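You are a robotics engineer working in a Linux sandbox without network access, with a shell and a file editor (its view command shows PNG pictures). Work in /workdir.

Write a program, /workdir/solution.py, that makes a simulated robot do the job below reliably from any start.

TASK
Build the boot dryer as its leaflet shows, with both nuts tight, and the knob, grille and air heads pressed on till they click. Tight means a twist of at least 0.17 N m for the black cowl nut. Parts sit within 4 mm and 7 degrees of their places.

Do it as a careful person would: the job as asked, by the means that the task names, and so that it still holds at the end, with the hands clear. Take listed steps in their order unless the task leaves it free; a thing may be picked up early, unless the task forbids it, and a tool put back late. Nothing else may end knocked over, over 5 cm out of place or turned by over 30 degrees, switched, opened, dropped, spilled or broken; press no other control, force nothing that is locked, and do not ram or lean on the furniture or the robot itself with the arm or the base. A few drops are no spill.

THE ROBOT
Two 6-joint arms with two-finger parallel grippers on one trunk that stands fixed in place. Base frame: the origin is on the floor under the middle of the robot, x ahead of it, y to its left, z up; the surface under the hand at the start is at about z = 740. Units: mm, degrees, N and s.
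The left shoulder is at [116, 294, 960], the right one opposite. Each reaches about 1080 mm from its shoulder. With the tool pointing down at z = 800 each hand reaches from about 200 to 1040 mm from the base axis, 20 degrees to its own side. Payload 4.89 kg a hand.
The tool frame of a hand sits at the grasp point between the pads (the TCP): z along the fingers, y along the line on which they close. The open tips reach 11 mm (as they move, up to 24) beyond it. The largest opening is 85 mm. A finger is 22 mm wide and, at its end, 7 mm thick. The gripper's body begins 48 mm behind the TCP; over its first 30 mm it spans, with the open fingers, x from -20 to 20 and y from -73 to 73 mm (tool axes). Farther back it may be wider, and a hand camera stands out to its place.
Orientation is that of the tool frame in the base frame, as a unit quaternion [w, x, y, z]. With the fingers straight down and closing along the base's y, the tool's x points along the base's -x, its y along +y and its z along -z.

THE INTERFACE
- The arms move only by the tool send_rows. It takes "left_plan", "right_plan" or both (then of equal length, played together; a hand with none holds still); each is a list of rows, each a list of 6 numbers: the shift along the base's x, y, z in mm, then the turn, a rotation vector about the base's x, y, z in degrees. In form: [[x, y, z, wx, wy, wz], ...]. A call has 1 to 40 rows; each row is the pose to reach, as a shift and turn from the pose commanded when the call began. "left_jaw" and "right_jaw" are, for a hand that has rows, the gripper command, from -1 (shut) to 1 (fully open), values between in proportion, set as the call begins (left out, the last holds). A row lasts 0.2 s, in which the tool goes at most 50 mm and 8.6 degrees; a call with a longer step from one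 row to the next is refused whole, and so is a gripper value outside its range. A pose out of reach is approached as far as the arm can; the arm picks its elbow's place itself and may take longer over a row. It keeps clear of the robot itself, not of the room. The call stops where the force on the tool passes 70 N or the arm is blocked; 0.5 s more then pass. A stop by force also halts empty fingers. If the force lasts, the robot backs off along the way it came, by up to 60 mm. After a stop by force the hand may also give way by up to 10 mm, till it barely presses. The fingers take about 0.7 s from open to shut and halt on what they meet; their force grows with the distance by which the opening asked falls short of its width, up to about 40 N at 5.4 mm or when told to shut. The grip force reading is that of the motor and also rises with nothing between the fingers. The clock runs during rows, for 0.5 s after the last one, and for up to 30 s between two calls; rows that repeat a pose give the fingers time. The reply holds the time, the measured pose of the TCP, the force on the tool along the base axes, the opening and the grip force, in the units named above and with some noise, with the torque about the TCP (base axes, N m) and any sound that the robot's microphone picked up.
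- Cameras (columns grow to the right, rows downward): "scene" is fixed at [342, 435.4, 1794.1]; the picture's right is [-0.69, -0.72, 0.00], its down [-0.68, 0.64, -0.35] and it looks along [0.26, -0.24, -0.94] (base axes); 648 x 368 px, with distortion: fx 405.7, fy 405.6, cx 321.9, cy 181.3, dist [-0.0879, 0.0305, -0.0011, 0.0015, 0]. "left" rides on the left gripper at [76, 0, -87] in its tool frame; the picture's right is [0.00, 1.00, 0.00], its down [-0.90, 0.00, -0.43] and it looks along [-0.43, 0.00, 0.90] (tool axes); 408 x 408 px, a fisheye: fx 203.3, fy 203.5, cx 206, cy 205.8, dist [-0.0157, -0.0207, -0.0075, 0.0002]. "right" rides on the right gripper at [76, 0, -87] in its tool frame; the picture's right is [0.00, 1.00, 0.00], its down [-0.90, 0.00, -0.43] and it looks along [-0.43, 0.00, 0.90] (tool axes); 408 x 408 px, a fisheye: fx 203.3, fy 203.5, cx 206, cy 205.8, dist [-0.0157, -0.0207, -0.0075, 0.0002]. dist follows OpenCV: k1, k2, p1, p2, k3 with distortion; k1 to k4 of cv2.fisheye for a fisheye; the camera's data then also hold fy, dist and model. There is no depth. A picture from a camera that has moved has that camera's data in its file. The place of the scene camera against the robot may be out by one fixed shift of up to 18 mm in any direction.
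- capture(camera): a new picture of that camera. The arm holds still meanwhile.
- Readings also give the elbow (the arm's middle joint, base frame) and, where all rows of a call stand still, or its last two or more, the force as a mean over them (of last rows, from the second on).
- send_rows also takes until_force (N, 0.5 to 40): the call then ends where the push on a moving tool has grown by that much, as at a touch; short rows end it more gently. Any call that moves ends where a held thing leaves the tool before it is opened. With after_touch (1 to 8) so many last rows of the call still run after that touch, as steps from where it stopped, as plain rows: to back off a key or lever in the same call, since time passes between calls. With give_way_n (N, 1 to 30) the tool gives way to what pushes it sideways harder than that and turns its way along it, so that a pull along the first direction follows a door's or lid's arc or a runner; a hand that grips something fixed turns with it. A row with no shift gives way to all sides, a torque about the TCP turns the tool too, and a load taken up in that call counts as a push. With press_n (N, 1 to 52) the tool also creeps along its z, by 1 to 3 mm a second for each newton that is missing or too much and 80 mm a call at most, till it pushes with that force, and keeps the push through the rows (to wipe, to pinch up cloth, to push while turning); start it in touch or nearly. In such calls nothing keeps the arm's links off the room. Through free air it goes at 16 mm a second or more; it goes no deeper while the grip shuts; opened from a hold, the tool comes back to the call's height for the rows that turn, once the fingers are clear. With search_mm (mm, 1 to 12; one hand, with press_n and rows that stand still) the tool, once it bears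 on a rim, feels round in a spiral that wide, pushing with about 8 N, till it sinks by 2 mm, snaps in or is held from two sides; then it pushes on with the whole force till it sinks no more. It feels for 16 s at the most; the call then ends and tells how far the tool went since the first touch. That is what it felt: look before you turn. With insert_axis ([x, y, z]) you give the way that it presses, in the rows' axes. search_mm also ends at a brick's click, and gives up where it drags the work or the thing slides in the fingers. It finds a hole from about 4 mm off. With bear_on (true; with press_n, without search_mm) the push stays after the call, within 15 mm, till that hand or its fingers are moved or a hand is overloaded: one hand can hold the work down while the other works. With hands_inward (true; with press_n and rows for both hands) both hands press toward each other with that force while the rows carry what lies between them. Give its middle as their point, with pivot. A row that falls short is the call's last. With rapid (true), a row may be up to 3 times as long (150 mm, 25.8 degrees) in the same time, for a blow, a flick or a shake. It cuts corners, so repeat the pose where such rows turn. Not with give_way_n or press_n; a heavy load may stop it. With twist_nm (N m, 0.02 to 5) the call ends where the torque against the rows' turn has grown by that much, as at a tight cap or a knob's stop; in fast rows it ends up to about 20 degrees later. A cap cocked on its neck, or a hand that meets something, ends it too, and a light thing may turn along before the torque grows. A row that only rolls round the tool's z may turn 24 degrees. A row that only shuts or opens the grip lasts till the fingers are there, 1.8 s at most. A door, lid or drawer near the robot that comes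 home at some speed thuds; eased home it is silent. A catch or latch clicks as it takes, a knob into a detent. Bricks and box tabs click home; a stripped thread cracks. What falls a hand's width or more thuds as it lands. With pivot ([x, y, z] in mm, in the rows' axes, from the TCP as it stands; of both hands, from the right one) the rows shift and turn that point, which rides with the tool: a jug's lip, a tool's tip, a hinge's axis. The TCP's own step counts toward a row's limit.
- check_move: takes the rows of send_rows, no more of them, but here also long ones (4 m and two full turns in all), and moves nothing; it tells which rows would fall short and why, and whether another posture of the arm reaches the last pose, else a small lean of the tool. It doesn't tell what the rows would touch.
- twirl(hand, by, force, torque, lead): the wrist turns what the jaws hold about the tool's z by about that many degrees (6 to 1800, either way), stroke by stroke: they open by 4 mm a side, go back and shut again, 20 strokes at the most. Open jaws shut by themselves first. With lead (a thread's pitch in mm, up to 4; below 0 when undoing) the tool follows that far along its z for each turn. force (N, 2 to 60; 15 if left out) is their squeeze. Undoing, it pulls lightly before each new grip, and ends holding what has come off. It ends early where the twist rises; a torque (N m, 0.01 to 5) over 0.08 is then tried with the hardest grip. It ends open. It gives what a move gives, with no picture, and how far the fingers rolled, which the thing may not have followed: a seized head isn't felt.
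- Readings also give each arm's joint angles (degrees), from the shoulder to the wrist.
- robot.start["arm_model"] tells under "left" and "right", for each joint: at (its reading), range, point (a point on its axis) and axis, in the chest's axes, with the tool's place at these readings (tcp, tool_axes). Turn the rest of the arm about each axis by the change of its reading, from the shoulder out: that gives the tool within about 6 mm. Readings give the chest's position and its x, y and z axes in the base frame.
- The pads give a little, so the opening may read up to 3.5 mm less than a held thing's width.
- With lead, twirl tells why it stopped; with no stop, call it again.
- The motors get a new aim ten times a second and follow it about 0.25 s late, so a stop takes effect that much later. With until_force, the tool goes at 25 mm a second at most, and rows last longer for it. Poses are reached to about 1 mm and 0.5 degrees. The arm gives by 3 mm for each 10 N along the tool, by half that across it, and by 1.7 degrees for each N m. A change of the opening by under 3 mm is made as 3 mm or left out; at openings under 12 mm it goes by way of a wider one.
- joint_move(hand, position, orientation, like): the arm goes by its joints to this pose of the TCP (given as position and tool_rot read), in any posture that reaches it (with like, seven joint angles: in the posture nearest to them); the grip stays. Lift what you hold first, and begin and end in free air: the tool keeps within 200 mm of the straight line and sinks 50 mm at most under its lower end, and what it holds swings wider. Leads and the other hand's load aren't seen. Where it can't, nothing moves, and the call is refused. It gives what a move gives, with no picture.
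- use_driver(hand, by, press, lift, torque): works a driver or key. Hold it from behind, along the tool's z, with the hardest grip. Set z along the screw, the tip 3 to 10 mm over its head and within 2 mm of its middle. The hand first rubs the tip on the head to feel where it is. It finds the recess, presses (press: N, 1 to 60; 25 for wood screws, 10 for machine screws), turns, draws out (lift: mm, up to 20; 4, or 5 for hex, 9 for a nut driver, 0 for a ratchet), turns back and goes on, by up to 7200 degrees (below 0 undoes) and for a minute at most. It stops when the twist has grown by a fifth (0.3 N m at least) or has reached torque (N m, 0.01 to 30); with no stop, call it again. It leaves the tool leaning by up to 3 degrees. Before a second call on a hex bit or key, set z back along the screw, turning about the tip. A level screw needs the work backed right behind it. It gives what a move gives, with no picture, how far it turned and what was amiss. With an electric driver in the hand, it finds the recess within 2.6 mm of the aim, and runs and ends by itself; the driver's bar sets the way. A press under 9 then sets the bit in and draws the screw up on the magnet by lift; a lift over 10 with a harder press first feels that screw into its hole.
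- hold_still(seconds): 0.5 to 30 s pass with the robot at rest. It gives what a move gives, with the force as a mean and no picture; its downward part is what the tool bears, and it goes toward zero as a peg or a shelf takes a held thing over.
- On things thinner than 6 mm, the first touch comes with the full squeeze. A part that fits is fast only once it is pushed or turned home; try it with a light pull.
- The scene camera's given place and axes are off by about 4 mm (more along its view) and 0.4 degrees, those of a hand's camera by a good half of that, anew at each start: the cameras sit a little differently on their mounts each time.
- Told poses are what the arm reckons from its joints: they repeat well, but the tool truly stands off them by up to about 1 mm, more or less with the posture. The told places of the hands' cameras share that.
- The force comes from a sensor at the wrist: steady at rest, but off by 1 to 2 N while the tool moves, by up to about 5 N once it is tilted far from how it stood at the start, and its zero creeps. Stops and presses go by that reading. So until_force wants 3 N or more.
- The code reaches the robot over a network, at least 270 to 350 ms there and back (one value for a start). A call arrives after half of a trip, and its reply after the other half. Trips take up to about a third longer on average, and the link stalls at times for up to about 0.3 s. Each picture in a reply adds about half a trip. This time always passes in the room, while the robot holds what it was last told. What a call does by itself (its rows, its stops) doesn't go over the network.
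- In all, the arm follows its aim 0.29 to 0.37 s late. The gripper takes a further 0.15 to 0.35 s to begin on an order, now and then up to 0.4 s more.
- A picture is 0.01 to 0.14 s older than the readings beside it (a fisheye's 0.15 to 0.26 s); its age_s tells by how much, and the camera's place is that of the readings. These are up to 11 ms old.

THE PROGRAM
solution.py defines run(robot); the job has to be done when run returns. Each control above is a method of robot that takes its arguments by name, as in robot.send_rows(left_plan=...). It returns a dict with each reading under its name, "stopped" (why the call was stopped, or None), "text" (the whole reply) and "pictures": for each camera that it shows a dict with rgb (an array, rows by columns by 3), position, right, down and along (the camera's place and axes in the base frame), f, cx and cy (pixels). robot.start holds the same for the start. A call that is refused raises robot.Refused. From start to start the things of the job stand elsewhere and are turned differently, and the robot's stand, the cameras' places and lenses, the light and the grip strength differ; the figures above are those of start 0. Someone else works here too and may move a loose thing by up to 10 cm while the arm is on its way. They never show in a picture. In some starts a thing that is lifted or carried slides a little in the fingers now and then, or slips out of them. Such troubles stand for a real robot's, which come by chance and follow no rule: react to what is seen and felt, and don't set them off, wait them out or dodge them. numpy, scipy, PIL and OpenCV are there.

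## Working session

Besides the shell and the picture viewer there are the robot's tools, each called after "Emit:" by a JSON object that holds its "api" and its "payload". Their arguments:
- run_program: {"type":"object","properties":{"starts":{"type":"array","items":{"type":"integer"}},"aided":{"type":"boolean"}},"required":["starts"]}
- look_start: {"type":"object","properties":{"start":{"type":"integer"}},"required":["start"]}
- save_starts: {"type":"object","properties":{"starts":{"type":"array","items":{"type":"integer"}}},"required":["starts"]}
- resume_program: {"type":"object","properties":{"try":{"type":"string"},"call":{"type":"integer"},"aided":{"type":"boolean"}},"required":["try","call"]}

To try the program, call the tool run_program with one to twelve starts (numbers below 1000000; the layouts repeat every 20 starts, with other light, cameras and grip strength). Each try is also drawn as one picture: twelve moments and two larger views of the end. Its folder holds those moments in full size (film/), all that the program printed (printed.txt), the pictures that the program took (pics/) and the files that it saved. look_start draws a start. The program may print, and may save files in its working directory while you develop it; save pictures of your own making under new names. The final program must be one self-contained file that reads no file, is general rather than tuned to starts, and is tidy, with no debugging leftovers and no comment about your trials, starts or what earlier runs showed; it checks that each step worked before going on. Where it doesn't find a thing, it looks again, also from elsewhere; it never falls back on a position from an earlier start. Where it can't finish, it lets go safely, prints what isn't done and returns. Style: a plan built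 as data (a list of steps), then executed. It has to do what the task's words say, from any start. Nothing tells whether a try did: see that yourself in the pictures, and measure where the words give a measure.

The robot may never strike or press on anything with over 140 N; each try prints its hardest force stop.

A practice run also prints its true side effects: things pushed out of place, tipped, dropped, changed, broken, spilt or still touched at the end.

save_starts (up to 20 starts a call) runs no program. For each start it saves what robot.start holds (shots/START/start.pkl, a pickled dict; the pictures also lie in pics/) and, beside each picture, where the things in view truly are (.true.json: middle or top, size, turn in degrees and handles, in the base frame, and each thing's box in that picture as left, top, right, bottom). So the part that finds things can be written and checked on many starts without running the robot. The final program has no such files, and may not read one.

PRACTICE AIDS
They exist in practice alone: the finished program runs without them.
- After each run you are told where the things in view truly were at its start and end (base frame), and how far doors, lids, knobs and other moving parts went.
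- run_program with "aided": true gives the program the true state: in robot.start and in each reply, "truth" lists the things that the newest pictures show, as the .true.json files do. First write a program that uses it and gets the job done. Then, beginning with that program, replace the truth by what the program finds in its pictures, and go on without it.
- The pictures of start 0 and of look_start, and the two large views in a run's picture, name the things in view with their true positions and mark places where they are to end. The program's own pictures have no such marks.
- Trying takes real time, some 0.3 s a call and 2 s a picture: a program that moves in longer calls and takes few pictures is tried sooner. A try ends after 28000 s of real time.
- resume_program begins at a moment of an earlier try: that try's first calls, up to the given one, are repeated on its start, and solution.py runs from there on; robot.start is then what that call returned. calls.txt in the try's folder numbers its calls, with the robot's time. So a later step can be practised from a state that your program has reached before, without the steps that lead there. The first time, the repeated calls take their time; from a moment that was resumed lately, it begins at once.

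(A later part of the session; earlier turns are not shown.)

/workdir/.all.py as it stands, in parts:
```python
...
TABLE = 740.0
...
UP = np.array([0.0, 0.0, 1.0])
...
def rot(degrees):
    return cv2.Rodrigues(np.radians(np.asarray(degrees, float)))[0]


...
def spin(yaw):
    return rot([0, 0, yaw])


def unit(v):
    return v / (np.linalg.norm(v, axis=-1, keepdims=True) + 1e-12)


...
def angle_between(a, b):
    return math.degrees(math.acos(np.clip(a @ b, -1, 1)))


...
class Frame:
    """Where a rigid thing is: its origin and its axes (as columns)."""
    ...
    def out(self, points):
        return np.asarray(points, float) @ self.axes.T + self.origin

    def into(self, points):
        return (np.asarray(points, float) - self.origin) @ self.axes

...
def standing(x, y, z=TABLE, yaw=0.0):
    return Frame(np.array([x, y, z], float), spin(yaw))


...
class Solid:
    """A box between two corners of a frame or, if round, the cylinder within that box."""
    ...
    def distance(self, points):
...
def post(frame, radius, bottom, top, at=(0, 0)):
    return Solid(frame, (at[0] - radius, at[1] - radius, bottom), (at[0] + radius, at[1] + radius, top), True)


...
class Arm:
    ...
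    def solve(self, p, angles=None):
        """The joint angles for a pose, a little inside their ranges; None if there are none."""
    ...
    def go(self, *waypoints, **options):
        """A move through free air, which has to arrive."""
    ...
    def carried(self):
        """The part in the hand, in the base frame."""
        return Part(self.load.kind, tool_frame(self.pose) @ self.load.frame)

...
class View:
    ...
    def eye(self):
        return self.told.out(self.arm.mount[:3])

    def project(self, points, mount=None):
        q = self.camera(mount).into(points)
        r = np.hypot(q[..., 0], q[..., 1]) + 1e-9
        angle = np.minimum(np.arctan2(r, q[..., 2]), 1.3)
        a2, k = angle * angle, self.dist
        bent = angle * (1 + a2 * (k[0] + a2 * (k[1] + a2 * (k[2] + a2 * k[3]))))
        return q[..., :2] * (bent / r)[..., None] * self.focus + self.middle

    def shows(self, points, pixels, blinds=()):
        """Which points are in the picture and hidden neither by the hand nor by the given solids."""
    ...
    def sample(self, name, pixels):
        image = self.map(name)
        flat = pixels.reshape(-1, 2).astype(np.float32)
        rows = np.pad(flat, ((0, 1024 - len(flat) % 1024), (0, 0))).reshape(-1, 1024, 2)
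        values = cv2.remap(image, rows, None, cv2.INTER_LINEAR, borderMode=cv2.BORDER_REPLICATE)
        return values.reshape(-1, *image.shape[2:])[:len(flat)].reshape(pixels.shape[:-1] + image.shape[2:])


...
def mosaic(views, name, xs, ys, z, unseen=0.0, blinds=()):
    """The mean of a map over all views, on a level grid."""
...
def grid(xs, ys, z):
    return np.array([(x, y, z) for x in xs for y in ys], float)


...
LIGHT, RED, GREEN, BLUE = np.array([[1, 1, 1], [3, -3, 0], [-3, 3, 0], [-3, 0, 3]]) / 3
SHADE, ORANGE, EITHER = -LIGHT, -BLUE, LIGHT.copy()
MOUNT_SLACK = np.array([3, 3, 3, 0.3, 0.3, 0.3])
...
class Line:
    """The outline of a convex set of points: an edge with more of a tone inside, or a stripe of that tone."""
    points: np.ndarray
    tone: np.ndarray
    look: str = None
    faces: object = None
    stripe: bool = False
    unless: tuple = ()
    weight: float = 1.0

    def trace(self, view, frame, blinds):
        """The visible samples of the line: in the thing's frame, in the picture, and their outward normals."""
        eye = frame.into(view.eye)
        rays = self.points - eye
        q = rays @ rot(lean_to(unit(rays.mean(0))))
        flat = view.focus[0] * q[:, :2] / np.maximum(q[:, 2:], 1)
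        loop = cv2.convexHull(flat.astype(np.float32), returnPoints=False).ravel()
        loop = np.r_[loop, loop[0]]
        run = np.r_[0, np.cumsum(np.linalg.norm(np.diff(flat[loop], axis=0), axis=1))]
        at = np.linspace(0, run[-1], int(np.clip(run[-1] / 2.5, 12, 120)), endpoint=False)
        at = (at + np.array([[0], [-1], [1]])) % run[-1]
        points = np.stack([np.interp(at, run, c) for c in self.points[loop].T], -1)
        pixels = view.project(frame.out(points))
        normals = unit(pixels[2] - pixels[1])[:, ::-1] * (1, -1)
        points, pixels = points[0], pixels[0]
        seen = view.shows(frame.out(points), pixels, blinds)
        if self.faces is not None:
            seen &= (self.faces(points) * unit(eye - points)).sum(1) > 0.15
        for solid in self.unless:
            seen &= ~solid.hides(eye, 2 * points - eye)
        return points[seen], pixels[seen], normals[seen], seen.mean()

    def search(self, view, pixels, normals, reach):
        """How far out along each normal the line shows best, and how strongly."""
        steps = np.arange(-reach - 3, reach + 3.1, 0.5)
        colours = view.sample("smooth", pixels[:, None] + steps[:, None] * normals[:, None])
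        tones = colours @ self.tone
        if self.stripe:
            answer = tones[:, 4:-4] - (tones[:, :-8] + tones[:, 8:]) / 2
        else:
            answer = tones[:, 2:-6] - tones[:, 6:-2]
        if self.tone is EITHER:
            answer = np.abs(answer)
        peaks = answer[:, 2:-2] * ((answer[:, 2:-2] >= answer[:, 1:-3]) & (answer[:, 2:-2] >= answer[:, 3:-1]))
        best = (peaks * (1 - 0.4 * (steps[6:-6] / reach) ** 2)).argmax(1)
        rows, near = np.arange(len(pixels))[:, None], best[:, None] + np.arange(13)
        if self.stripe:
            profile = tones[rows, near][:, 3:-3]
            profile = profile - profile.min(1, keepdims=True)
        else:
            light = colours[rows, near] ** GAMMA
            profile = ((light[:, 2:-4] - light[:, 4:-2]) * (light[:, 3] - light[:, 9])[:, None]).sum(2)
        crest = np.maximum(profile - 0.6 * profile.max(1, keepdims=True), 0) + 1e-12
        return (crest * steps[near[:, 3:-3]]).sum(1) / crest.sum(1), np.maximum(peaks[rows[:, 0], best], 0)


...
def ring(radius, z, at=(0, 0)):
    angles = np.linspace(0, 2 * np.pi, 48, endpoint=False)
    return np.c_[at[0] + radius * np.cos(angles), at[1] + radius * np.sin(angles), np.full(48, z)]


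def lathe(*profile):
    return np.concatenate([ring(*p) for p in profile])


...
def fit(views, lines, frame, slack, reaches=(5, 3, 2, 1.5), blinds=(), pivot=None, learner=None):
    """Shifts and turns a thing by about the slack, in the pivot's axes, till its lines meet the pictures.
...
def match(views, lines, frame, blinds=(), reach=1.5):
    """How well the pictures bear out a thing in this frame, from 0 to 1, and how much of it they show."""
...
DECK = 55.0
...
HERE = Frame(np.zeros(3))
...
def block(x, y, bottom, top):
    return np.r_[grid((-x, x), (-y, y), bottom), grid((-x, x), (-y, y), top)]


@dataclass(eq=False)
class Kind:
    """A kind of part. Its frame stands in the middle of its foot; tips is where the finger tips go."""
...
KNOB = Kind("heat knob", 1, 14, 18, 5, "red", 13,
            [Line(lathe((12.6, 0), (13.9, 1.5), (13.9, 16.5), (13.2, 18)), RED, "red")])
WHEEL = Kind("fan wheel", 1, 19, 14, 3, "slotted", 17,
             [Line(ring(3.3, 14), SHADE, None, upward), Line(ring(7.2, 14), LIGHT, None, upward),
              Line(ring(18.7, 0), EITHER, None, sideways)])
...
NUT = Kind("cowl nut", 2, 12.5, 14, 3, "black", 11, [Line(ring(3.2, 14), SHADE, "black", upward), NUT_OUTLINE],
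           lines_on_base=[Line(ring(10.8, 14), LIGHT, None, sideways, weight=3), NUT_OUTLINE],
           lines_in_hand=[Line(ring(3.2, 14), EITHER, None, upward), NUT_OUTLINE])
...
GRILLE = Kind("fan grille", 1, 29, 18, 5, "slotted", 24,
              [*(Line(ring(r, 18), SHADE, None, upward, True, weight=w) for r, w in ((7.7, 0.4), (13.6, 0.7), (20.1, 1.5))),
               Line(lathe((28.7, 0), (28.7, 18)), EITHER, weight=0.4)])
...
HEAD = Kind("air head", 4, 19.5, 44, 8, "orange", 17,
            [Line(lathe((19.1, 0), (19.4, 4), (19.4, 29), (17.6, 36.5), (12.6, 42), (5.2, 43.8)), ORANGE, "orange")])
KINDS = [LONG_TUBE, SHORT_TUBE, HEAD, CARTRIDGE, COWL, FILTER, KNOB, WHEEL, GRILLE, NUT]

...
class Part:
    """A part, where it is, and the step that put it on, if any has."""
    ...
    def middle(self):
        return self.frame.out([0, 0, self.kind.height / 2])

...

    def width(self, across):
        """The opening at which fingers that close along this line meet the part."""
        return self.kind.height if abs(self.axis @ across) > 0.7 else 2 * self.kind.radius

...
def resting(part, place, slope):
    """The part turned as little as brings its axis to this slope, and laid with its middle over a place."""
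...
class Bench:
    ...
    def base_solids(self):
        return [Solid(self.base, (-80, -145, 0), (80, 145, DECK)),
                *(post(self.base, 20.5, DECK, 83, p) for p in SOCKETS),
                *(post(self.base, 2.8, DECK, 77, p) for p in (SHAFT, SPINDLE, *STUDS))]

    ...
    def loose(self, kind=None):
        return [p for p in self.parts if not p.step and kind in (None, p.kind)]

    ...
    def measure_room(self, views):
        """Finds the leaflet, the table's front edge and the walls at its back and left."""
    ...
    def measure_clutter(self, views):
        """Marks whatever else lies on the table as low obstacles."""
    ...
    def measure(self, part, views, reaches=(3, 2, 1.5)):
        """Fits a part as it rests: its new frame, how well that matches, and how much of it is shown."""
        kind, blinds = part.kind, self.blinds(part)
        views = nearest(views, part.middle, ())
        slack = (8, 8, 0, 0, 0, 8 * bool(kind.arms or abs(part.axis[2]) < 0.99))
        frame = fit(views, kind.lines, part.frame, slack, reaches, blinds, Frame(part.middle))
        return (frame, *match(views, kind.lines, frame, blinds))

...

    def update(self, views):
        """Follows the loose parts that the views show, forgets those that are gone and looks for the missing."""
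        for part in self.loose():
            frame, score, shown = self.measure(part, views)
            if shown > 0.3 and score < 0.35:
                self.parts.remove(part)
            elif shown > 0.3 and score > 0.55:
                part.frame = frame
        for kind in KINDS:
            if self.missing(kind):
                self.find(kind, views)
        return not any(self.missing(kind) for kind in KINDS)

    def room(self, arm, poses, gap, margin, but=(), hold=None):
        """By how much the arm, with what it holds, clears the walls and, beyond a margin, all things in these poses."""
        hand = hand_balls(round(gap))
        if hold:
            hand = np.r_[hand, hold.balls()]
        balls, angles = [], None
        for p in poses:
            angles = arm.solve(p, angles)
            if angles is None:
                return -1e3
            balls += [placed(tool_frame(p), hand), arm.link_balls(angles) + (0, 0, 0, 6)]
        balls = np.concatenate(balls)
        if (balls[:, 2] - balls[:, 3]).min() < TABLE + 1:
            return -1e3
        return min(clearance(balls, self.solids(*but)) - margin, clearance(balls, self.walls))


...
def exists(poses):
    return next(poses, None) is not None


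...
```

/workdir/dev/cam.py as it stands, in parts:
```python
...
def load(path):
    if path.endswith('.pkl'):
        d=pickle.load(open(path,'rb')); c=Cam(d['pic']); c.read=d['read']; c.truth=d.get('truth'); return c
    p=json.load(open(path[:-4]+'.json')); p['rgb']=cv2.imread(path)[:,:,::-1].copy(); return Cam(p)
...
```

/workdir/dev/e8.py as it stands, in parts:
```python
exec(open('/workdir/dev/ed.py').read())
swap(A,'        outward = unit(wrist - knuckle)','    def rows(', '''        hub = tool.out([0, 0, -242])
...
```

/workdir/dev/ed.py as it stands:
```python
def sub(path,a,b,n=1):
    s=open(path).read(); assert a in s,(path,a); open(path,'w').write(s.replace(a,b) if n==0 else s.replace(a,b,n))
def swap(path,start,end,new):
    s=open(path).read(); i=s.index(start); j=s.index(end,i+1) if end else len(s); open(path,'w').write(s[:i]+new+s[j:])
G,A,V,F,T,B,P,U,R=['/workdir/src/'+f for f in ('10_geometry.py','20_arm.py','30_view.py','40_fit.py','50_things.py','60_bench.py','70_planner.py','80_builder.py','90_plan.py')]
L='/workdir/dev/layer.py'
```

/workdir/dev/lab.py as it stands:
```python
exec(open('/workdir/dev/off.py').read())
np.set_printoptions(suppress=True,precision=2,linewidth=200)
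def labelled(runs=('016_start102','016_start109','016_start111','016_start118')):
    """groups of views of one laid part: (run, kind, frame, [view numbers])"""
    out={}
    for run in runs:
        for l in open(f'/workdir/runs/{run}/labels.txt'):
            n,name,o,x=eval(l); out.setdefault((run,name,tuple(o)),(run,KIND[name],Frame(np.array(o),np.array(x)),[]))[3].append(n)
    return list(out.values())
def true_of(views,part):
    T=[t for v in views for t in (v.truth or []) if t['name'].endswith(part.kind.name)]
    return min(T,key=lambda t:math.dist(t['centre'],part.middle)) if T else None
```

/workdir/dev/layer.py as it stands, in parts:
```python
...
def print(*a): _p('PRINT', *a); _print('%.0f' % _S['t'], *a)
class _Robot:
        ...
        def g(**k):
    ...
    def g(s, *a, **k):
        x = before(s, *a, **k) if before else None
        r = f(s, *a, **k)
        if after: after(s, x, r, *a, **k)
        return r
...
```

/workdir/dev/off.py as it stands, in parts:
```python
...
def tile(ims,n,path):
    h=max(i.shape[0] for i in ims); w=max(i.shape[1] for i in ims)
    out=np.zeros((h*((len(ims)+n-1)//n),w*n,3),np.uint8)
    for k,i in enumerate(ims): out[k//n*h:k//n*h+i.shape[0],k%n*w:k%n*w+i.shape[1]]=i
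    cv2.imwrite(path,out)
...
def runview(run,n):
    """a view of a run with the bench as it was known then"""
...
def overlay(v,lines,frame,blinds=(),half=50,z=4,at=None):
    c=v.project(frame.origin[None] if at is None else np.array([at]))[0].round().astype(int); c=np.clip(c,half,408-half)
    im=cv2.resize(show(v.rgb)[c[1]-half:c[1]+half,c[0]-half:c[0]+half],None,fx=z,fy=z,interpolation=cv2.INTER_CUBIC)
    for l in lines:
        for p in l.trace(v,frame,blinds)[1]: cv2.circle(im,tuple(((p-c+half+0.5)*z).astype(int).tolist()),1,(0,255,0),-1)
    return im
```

View /workdir/pics/tube.png

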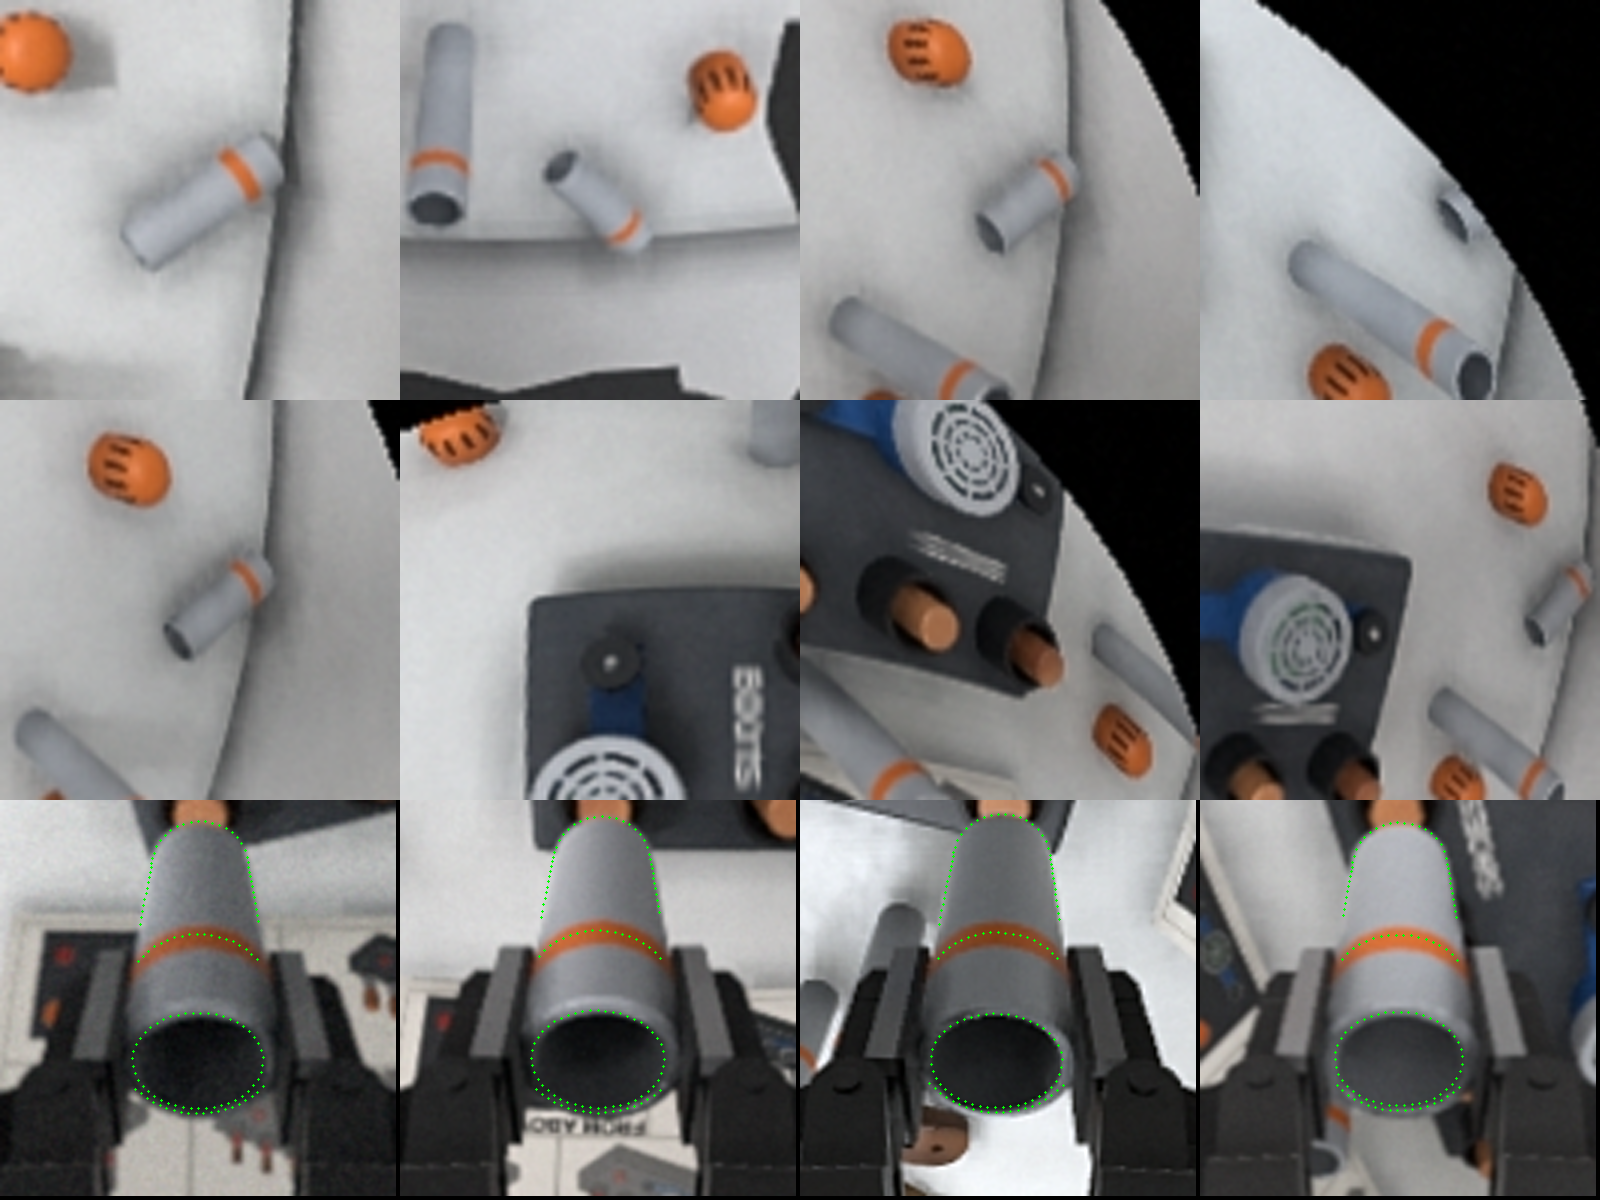

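```bash
cd /workdir && cat > dev/t41.py <<'E'
exec(open('/workdir/dev/lab.py').read())
for run,n in (('015_start100',62),('015_start118',58),('015_start101',61),('015_start103',59)):
    v=runview(run,n); p=v.arm.carried(); zs=np.arange(58,80,0.25); e=unit(p.frame.into(v.eye)*(1,1,0))
    c=v.sample('smooth',v.project(p.frame.out(15*e+zs[:,None]*UP)))@ORANGE; h=(c.max()+c.min())/2; print(run,zs[c>h].min()-90,zs[c>h].max()-90)
G=labelled(); ims=[]
for run,kind,fr,ns in G:
    vs=[runview(run,n) for n in ns]; part=Part(kind,fr); t=true_of(vs,part)
    if t and math.dist(t['centre'],part.middle)<40: fr=Frame(fr.origin+np.array(t['centre'])-part.middle,fr.axes)
    if fr.tilt>135:
        lines=[Line(ring(3.3,0),SHADE)] if kind in (KNOB,WHEEL,NUT) else [Line(ring(25.5,0),SHADE)] if kind is GRILLE else kind.lines
        fr=fit(vs[:3],lines,fr,(5,5,0,0,0,0),pivot=Frame(fr.origin))
        for z in (0,)+((15,16,17) if kind is GRILLE else (5,) if kind is NUT else ()):
            rs=np.arange(0,kind.radius+5,1.0); prof=[np.mean([v.sample('light',v.project(fr.out(ring(r,z)))).mean() for v in vs[:3]]) for r in rs]
            print(run[-3:],kind.name,z,(100*np.array(prof)).round().astype(int))
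    if kind is NUT and fr.tilt<135:
        fr=fit(vs[:3],kind.lines,fr,(5,5,0,0,0,8),pivot=Frame(Part(kind,fr).middle))
        for v in vs[:3]: ims.append(overlay(v,[Line(lathe((12.3,5),(12.3,14)),SHADE),Line(lathe((8.5,0),(8.5,5)),SHADE)],fr,half=20,z=8))
    if kind is HEAD and run[-1]=='2':
        fr=fit(vs[:3],kind.lines,fr,(5,5,0,0,0,8),pivot=Frame(Part(kind,fr).middle))
        for v in vs[:3]: ims.append(overlay(v,kind.lines+[Line(ring(15.5,0),SHADE)],fr,half=40,z=4,at=Part(kind,fr).middle))
tile(ims,6,'/workdir/pics/nut.png')
E
python dev/t41.py
```

```text
015_start100 -24.75 -16.5
015_start118 -25.5 -17.0
015_start101 -25.5 -17.0
015_start103 -24.5 -16.25
102 heat knob 0 [ 8 10 16 28 40 48 51 52 52 51 51 51 51 55 61 67 72 76 79]
102 fan grille 0 [70 69 67 65 65 65 65 64 61 60 59 59 58 56 54 52 50 48 47 47 45 43 40 39 44 55 70 80 83 82 81 82 83 85]
102 fan grille 15 [71 71 71 71 70 69 65 61 59 61 63 64 60 55 53 55 57 57 53 48 45 45 49 53 56 57 56 55 57 60 63 67 71 75]
102 fan grille 16 [71 71 71 71 70 68 65 62 60 61 63 63 60 56 54 55 57 57 53 49 46 47 50 54 56 57 56 55 57 60 63 66 69 74]
102 fan grille 17 [71 71 71 71 70 68 65 62 61 61 62 62 60 57 55 55 56 56 53 50 48 49 51 54 56 56 56 56 57 59 62 65 68 72]
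109 cowl nut 0 [ 3  4  8 14 21 26 27 26 23 23 29 41 54 65 73 79 84 87]
109 cowl nut 5 [ 9 11 14 17 20 22 23 23 23 23 23 27 40 59 75 83 85 87]
109 heat knob 0 [ 6  8 14 26 39 48 51 52 51 51 51 51 52 55 61 69 74 78 82]
111 cowl nut 0 [ 6  7 10 15 22 26 28 27 25 25 31 41 53 62 71 77 82 85]
111 cowl nut 5 [17 17 17 19 21 22 23 24 25 25 24 27 39 57 72 80 83 85]
111 heat knob 0 [ 8 10 17 28 40 48 52 52 52 52 52 52 52 54 60 68 75 79 83]
118 fan wheel 0 [ 29  35  51  73  92 103 107 108 108 108 108 108 108 108 108 108 108 107 102  92  82  77  76  78]
118 fan grille 0 [68 67 64 62 62 63 63 62 60 58 57 56 56 55 53 50 47 46 45 44 42 39 36 36 40 51 64 74 78 77 77 78 80 82]
118 fan grille 15 [70 70 70 69 68 66 62 58 57 59 61 61 57 53 51 52 54 55 52 47 45 45 48 51 52 52 51 51 53 55 58 61 66 70]
118 fan grille 16 [70 70 70 69 68 65 62 59 58 59 60 60 57 53 52 52 54 54 51 48 46 47 50 52 52 52 51 51 53 55 58 61 64 69]
118 fan grille 17 [70 70 70 69 67 65 62 60 59 59 60 59 56 54 53 53 53 53 51 49 48 49 51 52 52 51 51 51 53 55 57 60 63 67]
118 dust filter 0 [43 43 43 42 42 42 42 42 42 42 42 42 42 42 42 42 42 42 41 41 44 52 61 68 72 74]
```

View /workdir/pics/nut.png

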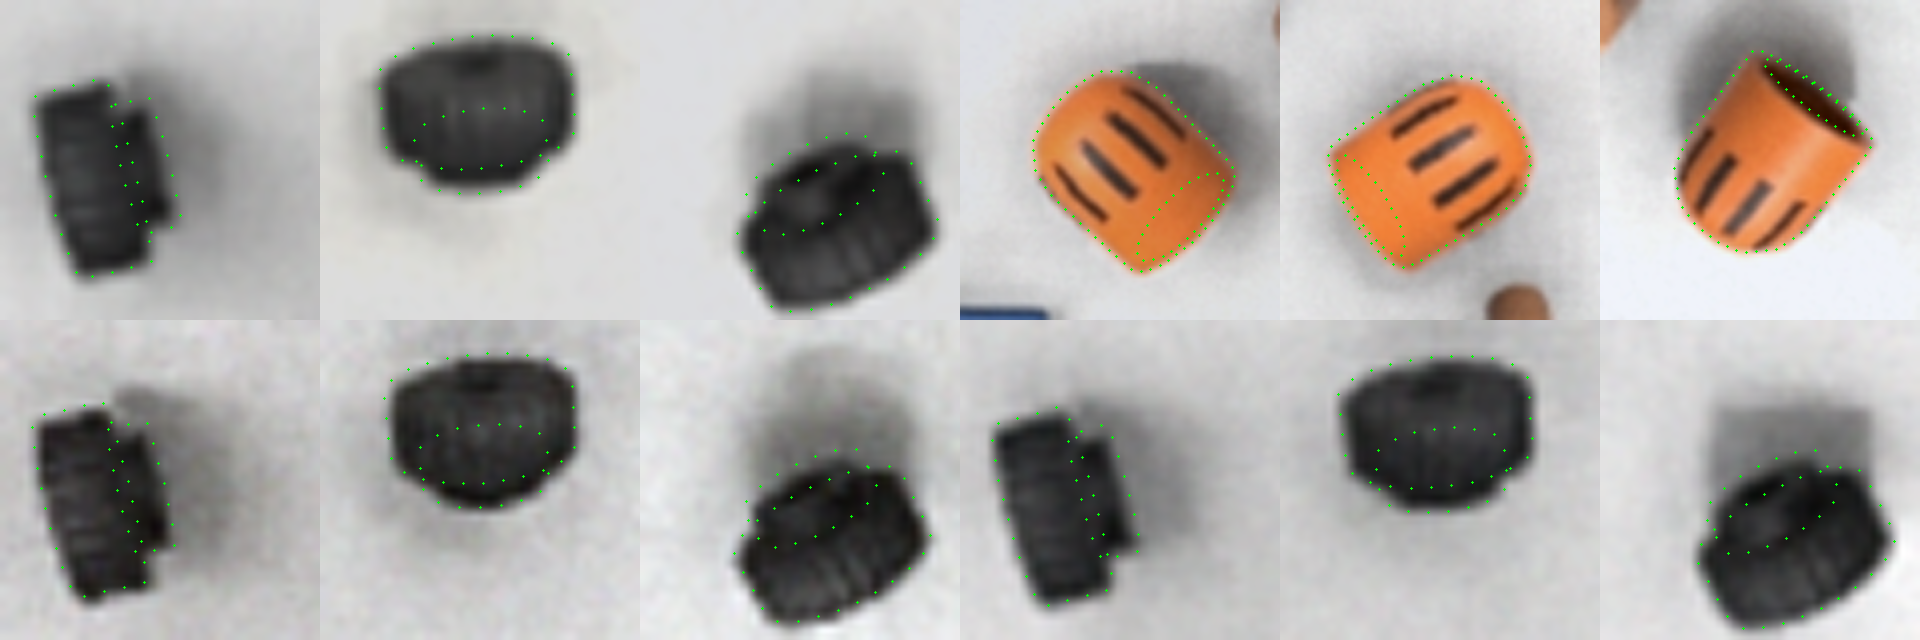

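```bash
cd /workdir && cp -r src src_old2 && cat dev/t21.py && cat > dev/e9.py <<'E'
exec(open('/workdir/dev/ed.py').read())
sub(F,'SHADE, ORANGE, EITHER = -LIGHT, -BLUE, LIGHT.copy()','SHADE, ORANGE = -LIGHT, -BLUE')
swap(F,'    """The outline of a convex set','    def trace(','''    """The outline of a convex set of points, as pictures show it.

    It is an "edge" with more of the tone inside, a "border" with more on either side, or a "stripe" of the tone.
    """
    points: np.ndarray
    tone: np.ndarray
    form: str = "edge"
    look: str = None
    faces: object = None
    unless: tuple = ()
    weight: float = 1.0

''')
sub(F,'if self.stripe:','if self.form == "stripe":',0)
sub(F,'if self.tone is EITHER:','if self.form == "border":')
swap(T,'@dataclass(eq=False)\nclass Kind','KINDS = [','''def face(radius, z, tone, **more):
    """A circle that is seen from the top of a part."""
    return Line(ring(radius, z), tone, faces=upward, **more)


def underside(radius, z, tone, **more):
    return Line(ring(radius, z), tone, faces=downward, **more)


@dataclass(eq=False)
class Kind:
    """A kind of part. Its frame stands in the middle of its foot; tips is where the finger tips go.

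    From above it shows a patch of its look; a part with a band is told by that band when it has fallen.
    """
    name: str
    count: int
    radius: float
    height: float
    tips: float
    look: str
    patch: float
    lines: list
    arms: float = 0.0
    band: float = 0.0
    reversible: bool = False
    lines_on_base: list = None
    lines_in_hand: list = None

    @property
    def opening(self):
        return 2 * self.radius + 12

    @property
    def mark(self):
        """The point on the axis round which the part's look or band shows."""
        return UP * (self.band or self.height / 2)

    @property
    def tries(self):
        """Shifts and turns from which to start a fit, round the place where the part's look shows."""
        if self.arms:
            return [(0, 0, yaw) for yaw in range(0, 180, 12)]
        return grid(range(-12, 13, 6), range(-12, 13, 6), 0) if self.look == "slotted" else [(0, 0, 0)]

    def attitudes(self, slopes):
        """The axes of the part for all its headings at these slopes."""
        for slope in slopes:
            if slope % 180 == 0:
                yield from (spin(yaw) @ rot([slope, 0, 0]) for yaw in (range(0, 180, 12) if self.arms else (0,)))
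            elif not self.arms:
                yield from (spin(yaw) @ rot([slope, 0, 0]) for yaw in range(0, 360, 12 if self.band else 30))


def tube(name, height):
    band = [Line(ring(15, height - z), ORANGE, "border", faces=sideways, weight=0.6) for z in (17, 25.4)]
    return Kind(name, 2, 15, height, height - 28, "black", 11,
                [face(11.9, height, SHADE, look="black"), underside(11.9, 0, SHADE), *band,
                 Line(lathe((14.9, 0), (14.9, height - 2), (13.3, height)), LIGHT, "border", weight=0.4)],
                band=height - 21.2)


KNOB = Kind("heat knob", 1, 14, 18, 5, "red", 13,
            [Line(lathe((12.6, 0), (13.9, 1.5), (13.9, 16.5), (13.2, 18)), RED, look="red"), underside(3, 0, SHADE)])
WHEEL = Kind("fan wheel", 1, 19, 14, 3, "slotted", 17,
             [face(3.3, 14, SHADE), face(7.2, 14, LIGHT), Line(ring(18.7, 0), LIGHT, "border", faces=sideways),
              underside(3, 0, SHADE), underside(18.7, 0, LIGHT, form="border")])
COWL = Kind("fan cowl", 1, 29, 34, 13, "blue", 28,
            [Line(lathe((24.7, 0), (28.9, 21), (28.9, 24.8), (24.9, 34)), BLUE, look="blue",
                  unless=(Solid(HERE, (-79, -12, 0), (79, 12, 7)),)),
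             Line(block(77.7, 10.7, 0, 6.5), BLUE, look="blue", unless=(post(HERE, 30, 0, 34),)),
             face(21.1, 34, SHADE, weight=0.3)], arms=78)
NUT_OUTLINE = Line(lathe((7.3, 0), (12.3, 5.2), (12.3, 14)), LIGHT, "border", look="black")
NUT = Kind("cowl nut", 2, 12.5, 14, 3, "black", 11,
           [face(3.2, 14, SHADE, look="black"), underside(3.2, 0, SHADE, look="black"), NUT_OUTLINE],
           lines_on_base=[Line(ring(10.8, 14), LIGHT, faces=sideways, weight=3), NUT_OUTLINE],
           lines_in_hand=[face(3.2, 14, LIGHT, form="border"), NUT_OUTLINE])
FILTER = Kind("dust filter", 1, 20.5, 16, 8, "green", 19,
              [Line(lathe((20.2, 0), (20.2, 16)), GREEN, look="green")], reversible=True)
GRILLE = Kind("fan grille", 1, 29, 18, 5, "slotted", 24,
              [*(face(r, 18, SHADE, form="stripe", weight=w) for r, w in ((7.7, 0.4), (13.6, 0.7), (20.1, 1.5))),
               underside(25.3, 0, SHADE, weight=2), Line(lathe((28.7, 0), (28.7, 18)), LIGHT, "border", weight=0.4)])
CARTRIDGE = Kind("cedar cartridge", 4, 10, 42, 32, "orange", 9,
                 [Line(lathe((9.6, 0), (10, 1.5), (10, 40.5), (9.3, 42)), ORANGE, look="orange")], reversible=True)
SHORT_TUBE, LONG_TUBE = tube("short air tube", 90), tube("long air tube", 140)
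HEAD = Kind("air head", 4, 19.5, 44, 8, "orange", 17,
            [Line(lathe((19.1, 0), (19.4, 4), (19.4, 29), (17.6, 36.5), (12.6, 42), (5.2, 43.8)), ORANGE, look="orange"),
             underside(16.3, 0, SHADE, weight=0.5)])
''')
swap(B,'    def update(self, views):','    def room(','''    def glimpses(self, kind, view, floor):
        """Rays to the largest patches of a kind's look over a floor that no known thing accounts for."""
        xs, ys = (np.arange(a[0], a[-1], 2) for a in (self.xs, self.ys))
        layer = mosaic([view], "orange" if kind.band else kind.look, xs, ys, floor + 1, -1, self.blinds())
        labels, _ = ndimage.label((layer > 0.5) & (ndimage.minimum_filter(layer, 5) > -0.5))
        areas = 4 * np.bincount(labels.ravel())
        most = 10 * kind.radius * max(kind.height, 2 * kind.radius)
        for n in [n for n in np.argsort(-areas) if n and 30 < areas[n] < most][:8]:
            i, j = np.nonzero(labels == n)
            yield unit(np.array([xs[i].mean(), ys[j].mean(), floor + 1]) - view.eye)

    def likeliest(self, kind, frames, views, slack):
        """The part that the views bear out best, fitted from the most promising of these frames, and its match."""
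        blinds = self.blinds()

        def support(frame, reach=1.5):
            score, shown = match(views, kind.lines, frame, blinds, reach)
            return score + 0.5 * shown * (score - 0.5) * 2 / len(views)

        frames = [fit(views, kind.lines, f, slack, (8, 5, 3, 2, 1.5), blinds, Frame(f.out(kind.mark)))
                  for f in heapq.nlargest(10, frames, key=lambda f: support(f, 4))]
        frame = max(frames, key=support)
        return Part(kind, frame), match(views, kind.lines, frame, blinds)[0]

    def suspects(self, kind, view):
        """What might be a missing part of this kind, however it rests on the table or the base; the likeliest first."""
        found = []
        for floor in (TABLE, TABLE + DECK):
            rests = [resting(Part(kind, Frame(np.zeros(3), axes)), standing(0, 0, floor), slope).frame
                     for slope in (0, 90, 180) for axes in kind.attitudes([slope])]
            for ray in self.glimpses(kind, view, floor):
                spots = [view.eye + ray * (f.out(kind.mark)[2] - view.eye[2]) / ray[2] for f in rests]
                frames = [Frame(spot - f.axes @ kind.mark, f.axes) for spot, f in zip(spots, rests)]
                frames = [f for f in frames if floor == TABLE or self.base_solids()[0].distance(f.out(kind.mark) * (1, 1, 0) + (0, 0, floor)) < 10]
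                if frames:
                    found.append(self.likeliest(kind, frames, [view], (8, 8, 0, 0, 0, 10)))
        return sorted(found, key=lambda f: -f[1])

    def identify(self, guess, views):
        """How a suspected part truly lies, from close views of it, and how well that matches."""
        kind, spot = guess.kind, guess.frame.out(guess.kind.mark)
        gram, sums = 0.01 * np.eye(3), 0.01 * spot
        for view in views:
            rays = [ray for floor in (TABLE, TABLE + DECK) for ray in self.glimpses(kind, view, floor)]
            ray = max(rays, key=lambda r: r @ (spot - view.eye), default=UP)
            if np.linalg.norm(np.cross(ray, spot - view.eye)) < 40:
                across = np.eye(3) - np.outer(ray, ray)
                gram, sums = gram + across, sums + across @ view.eye
        spots = (spot, np.linalg.solve(gram, sums))
        frames = [Frame(s - axes @ kind.mark, axes) for s in spots for axes in kind.attitudes(range(0, 181, 30))]
        part, score = self.likeliest(kind, frames + [guess.frame], views, (8, 8, 8, 15, 15, 15))
        if kind.reversible and part.frame.tilt > 90:
            part = part.reversed()
        slope = 90 * round(part.frame.tilt / 90)
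        for floor in (TABLE, TABLE + DECK):
            rest = resting(part, standing(*part.middle[:2], floor), slope)
            if abs(part.frame.tilt - slope) < 7 and math.dist(rest.middle, part.middle) < 4:
                return Part(kind, self.measure(rest, views)[0]), score
        return part, score

    def follow(self, view):
        """Follows the loose parts that a view shows, and forgets those that are gone."""
        for part in self.loose():
            frame, score, shown = self.measure(part, [view])
            if shown > 0.3 and score < 0.35:
                self.parts.remove(part)
            elif shown > 0.3 and score > 0.55:
                part.frame = frame

''')
sub(T,'    def width(self, across):','''    def reversed(self):
        return Part(self.kind, self.frame @ Frame(UP * self.kind.height, rot([180, 0, 0])))

    def width(self, across):''')
E
python dev/e9.py
```

```text
from off import *
R={}
for k in map(int,sys.argv[1:]):
    A,st,vs=survey(k); T=truths(vs); t=time.time(); vs=vs[2:]
    b=Bench(find_base(st,np.array([600,150.]),400)); b.measure_base(vs,A['left']); b.measure_room(vs); t1=time.time(); ok=b.update(vs); t2=time.time(); b.measure_clutter(vs)
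    o=b.base.origin; e=[]
    for p in b.parts:
        d=min([np.linalg.norm(p.frame.origin[:2]-x['centre'][:2]) for x in T if p.kind.name in x['name']]); 
        if p.kind is not HEAD or d<10: e.append(d)
    sc=[(round(float(b.measure(p,vs)[1]),2),p.kind.name) for p in b.parts]
    print(k,ok,len(b.parts),'edges',round(b.xs[0]-o[0]),round(b.xs[-1]-o[0]),round(b.ys[-1]-o[1]),'err %.1f'%max(e),sorted(sc)[:2],'clutter',[tuple((c.middle-o)[:2].astype(int).tolist()) for c in b.clutter],round(t1-t,1),round(t2-t1,1),round(time.time()-t2,1),flush=True)
```

```bash
cd /workdir && cat >> dev/lab.py <<'E'
_rooms={}
def roomed(run,v):
    """the bench of a view, with the room measured from the run's survey"""
    if run not in _rooms:
        path=f'/workdir/runs/{run}/room.pkl'
        if not os.path.exists(path):
            vs=[]; n=0
            while (w:=runview(run,n)).bench is None: w.arm.mount=v.arm.mount; vs.append(w); n+=1
            b=w.bench; parts=b.parts; b.parts=[]; b.measure_room(vs); b.parts=parts; b.measure_clutter(vs)
            pickle.dump((b.xs,b.ys,b.front,[[(s.frame.origin,s.frame.axes,s.low,s.high) for s in L] for L in (b.walls,b.leaflet,b.clutter)]),open(path,'wb'))
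        _rooms[run]=pickle.load(open(path,'rb'))
    b=v.bench; b.xs,b.ys,b.front,S=_rooms[run]
    b.walls,b.leaflet,b.clutter=[[Solid(Frame(o,x),lo,hi) for o,x,lo,hi in L] for L in S]
    return b
E
cat > dev/t42.py <<'E'
exec(open('/workdir/dev/lab.py').read())
G=sorted(labelled(),key=lambda g:(KINDS.index(g[1]),round(g[2].tilt)))
for run,kind,fr,ns in G[int(sys.argv[1])::2]:
    if len(sys.argv)>2 and sys.argv[2] not in kind.name: continue
    vs=[runview(run,n) for n in ns]; part=Part(kind,fr); t=true_of(vs,part); b=roomed(run,vs[0])
    b.parts.remove(min(b.parts,key=lambda p:math.dist(p.middle,part.middle)))
    mid=np.array(t['centre']) if t and math.dist(t['centre'],part.middle)<40 else part.middle
    t0=time.time(); S=b.suspects(kind,vs[3]); t1=time.time()
    out=f'{run[-3:]} {kind.name:16s} {fr.tilt:3.0f} | '+' '.join(f'{s:.2f}/{math.dist(p.middle,mid):.0f}mm/{angle_between(p.axis,part.axis):.0f}°' for p,s in S[:4])
    good=[p for p,s in S if math.dist(p.middle,mid)<40]
    if good:
        p,s=b.identify(good[0],vs[:3]); out+=f'  ==> {s:.2f} {p.middle-mid} {angle_between(p.axis,part.axis):.0f}° tilt {p.frame.tilt:.0f}'
    print(out,f'[{t1-t0:.1f} {time.time()-t1:.1f}s]',flush=True)
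E
export OMP_NUM_THREADS=1; python dev/t42.py 0 > dev/a.txt 2>&1 & sleep 25; python dev/t42.py 1 > dev/b.txt 2>&1; wait; sort -k2 dev/a.txt dev/b.txt
```

```text
102 air head          90 | 0.87/2mm/1° 0.74/557mm/16° 0.36/614mm/164° 0.27/557mm/46°  ==> 0.97 [ 0.77 -0.15  0.5 ] 1° tilt 90 [0.8 1.3s]
118 air head          90 | 0.95/3mm/2° 0.74/291mm/49° 0.70/291mm/107° 0.48/248mm/9°  ==> 0.93 [-3.49 -0.27  0.  ] 1° tilt 90 [0.7 1.3s]
118 cedar cartridge   90 | 0.98/1mm/1° 0.66/255mm/83° 0.53/541mm/45°  ==> 0.94 [ 0.83 -0.61  0.  ] 180° tilt 90 [0.4 0.9s]
111 cowl nut          90 | 0.94/1mm/10° 0.76/176mm/100° 0.74/192mm/103° 0.39/214mm/15°  ==> 0.81 [ 0.26  0.33 -0.5 ] 1° tilt 90 [1.6 1.5s]
102 cowl nut          90 | 0.94/2mm/9° 0.40/132mm/14° 0.38/89mm/137° 0.29/116mm/168°  ==> 0.80 [ 0.83 -0.13 -0.5 ] 0° tilt 90 [1.5 1.6s]
109 cowl nut          90 | 0.94/2mm/9° 0.56/101mm/74° 0.44/394mm/16° 0.36/153mm/15°  ==> 0.83 [-1.84  0.12  0.5 ] 0° tilt 90 [1.4 1.5s]
109 cowl nut         180 | 0.89/6mm/90° 0.56/99mm/90° 0.48/431mm/90° 0.39/396mm/90°  ==> 0.94 [-0.74  0.75  0.  ] 0° tilt 180 [1.4 1.6s]
111 cowl nut         180 | 0.99/1mm/0° 0.44/186mm/90° 0.37/251mm/90° 0.34/213mm/90°  ==> 0.91 [0.67 0.42 0.  ] 0° tilt 180 [1.4 1.7s]
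118 dust filter       90 | 0.82/2mm/175°  ==> 0.90 [-0.63 -1.15  0.5 ] 179° tilt 90 [0.3 0.8s]
102 dust filter       90 | 0.90/1mm/2°  ==> 0.96 [ 0.58 -0.37  0.5 ] 1° tilt 90 [0.3 0.9s]
118 dust filter      180 | 0.98/1mm/0°  ==> 0.92 [-0.57 -0.01  3.29] 169° tilt 11 [0.2 0.9s]
118 fan grille        90 | 0.64/784mm/90° 0.57/136mm/7° 0.51/485mm/138° 0.51/131mm/7° [2.5 0.0s]
102 fan grille        90 | 0.75/204mm/90° 0.69/123mm/161° 0.64/769mm/90° 0.51/269mm/90°  ==> 0.46 [1.25 0.49 0.  ] 1° tilt 90 [2.4 2.2s]
102 fan grille       180 | 0.87/2mm/0° 0.68/197mm/90° 0.53/418mm/90° 0.47/129mm/90°  ==> 0.87 [ 0.83 -0.62  0.  ] 0° tilt 180 [2.5 2.3s]
118 fan grille       180 | 0.88/1mm/0° 0.72/120mm/90° 0.65/518mm/0° 0.53/419mm/180°  ==> 0.88 [-0.32 -0.15  0.  ] 0° tilt 180 [2.4 2.2s]
102 fan wheel         90 | 0.69/234mm/167° 0.62/202mm/77° 0.59/197mm/79° 0.57/156mm/162°  ==> 0.57 [-1.74  0.02  0.32] 149° tilt 112 [2.3 2.0s]
118 fan wheel         90 | 0.94/209mm/165° 0.70/17mm/127° 0.66/217mm/133° 0.62/285mm/90°  ==> 0.70 [ 0.32 -1.08  0.  ] 179° tilt 90 [1.9 2.1s]
118 fan wheel        180 | 0.99/1mm/0° 0.94/234mm/90° 0.89/556mm/90° 0.70/304mm/90°  ==> 1.00 [-0.19 -0.5   0.  ] 0° tilt 180 [2.6 2.2s]
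102 heat knob         90 | 0.94/2mm/6°  ==> 0.80 [ 0.8  -0.66  0.  ] 0° tilt 90 [0.3 1.2s]
111 heat knob         90 | 0.97/3mm/5°  ==> 0.77 [ 2.02 -0.32  0.  ] 2° tilt 90 [0.3 1.2s]
109 heat knob         90 | 0.98/2mm/176°  ==> 0.76 [1.26 1.27 0.  ] 0° tilt 90 [0.3 1.3s]
109 heat knob        180 | 0.96/1mm/0°  ==> 0.81 [-0.23  1.13  0.  ] 0° tilt 180 [0.3 1.1s]
111 heat knob        180 | 0.96/1mm/0°  ==> 0.84 [0.79 0.37 0.  ] 0° tilt 180 [0.4 1.1s]
102 heat knob        180 | 0.99/2mm/0°  ==> 0.80 [ 1.18 -0.35  0.  ] 0° tilt 180 [0.3 1.1s]
```

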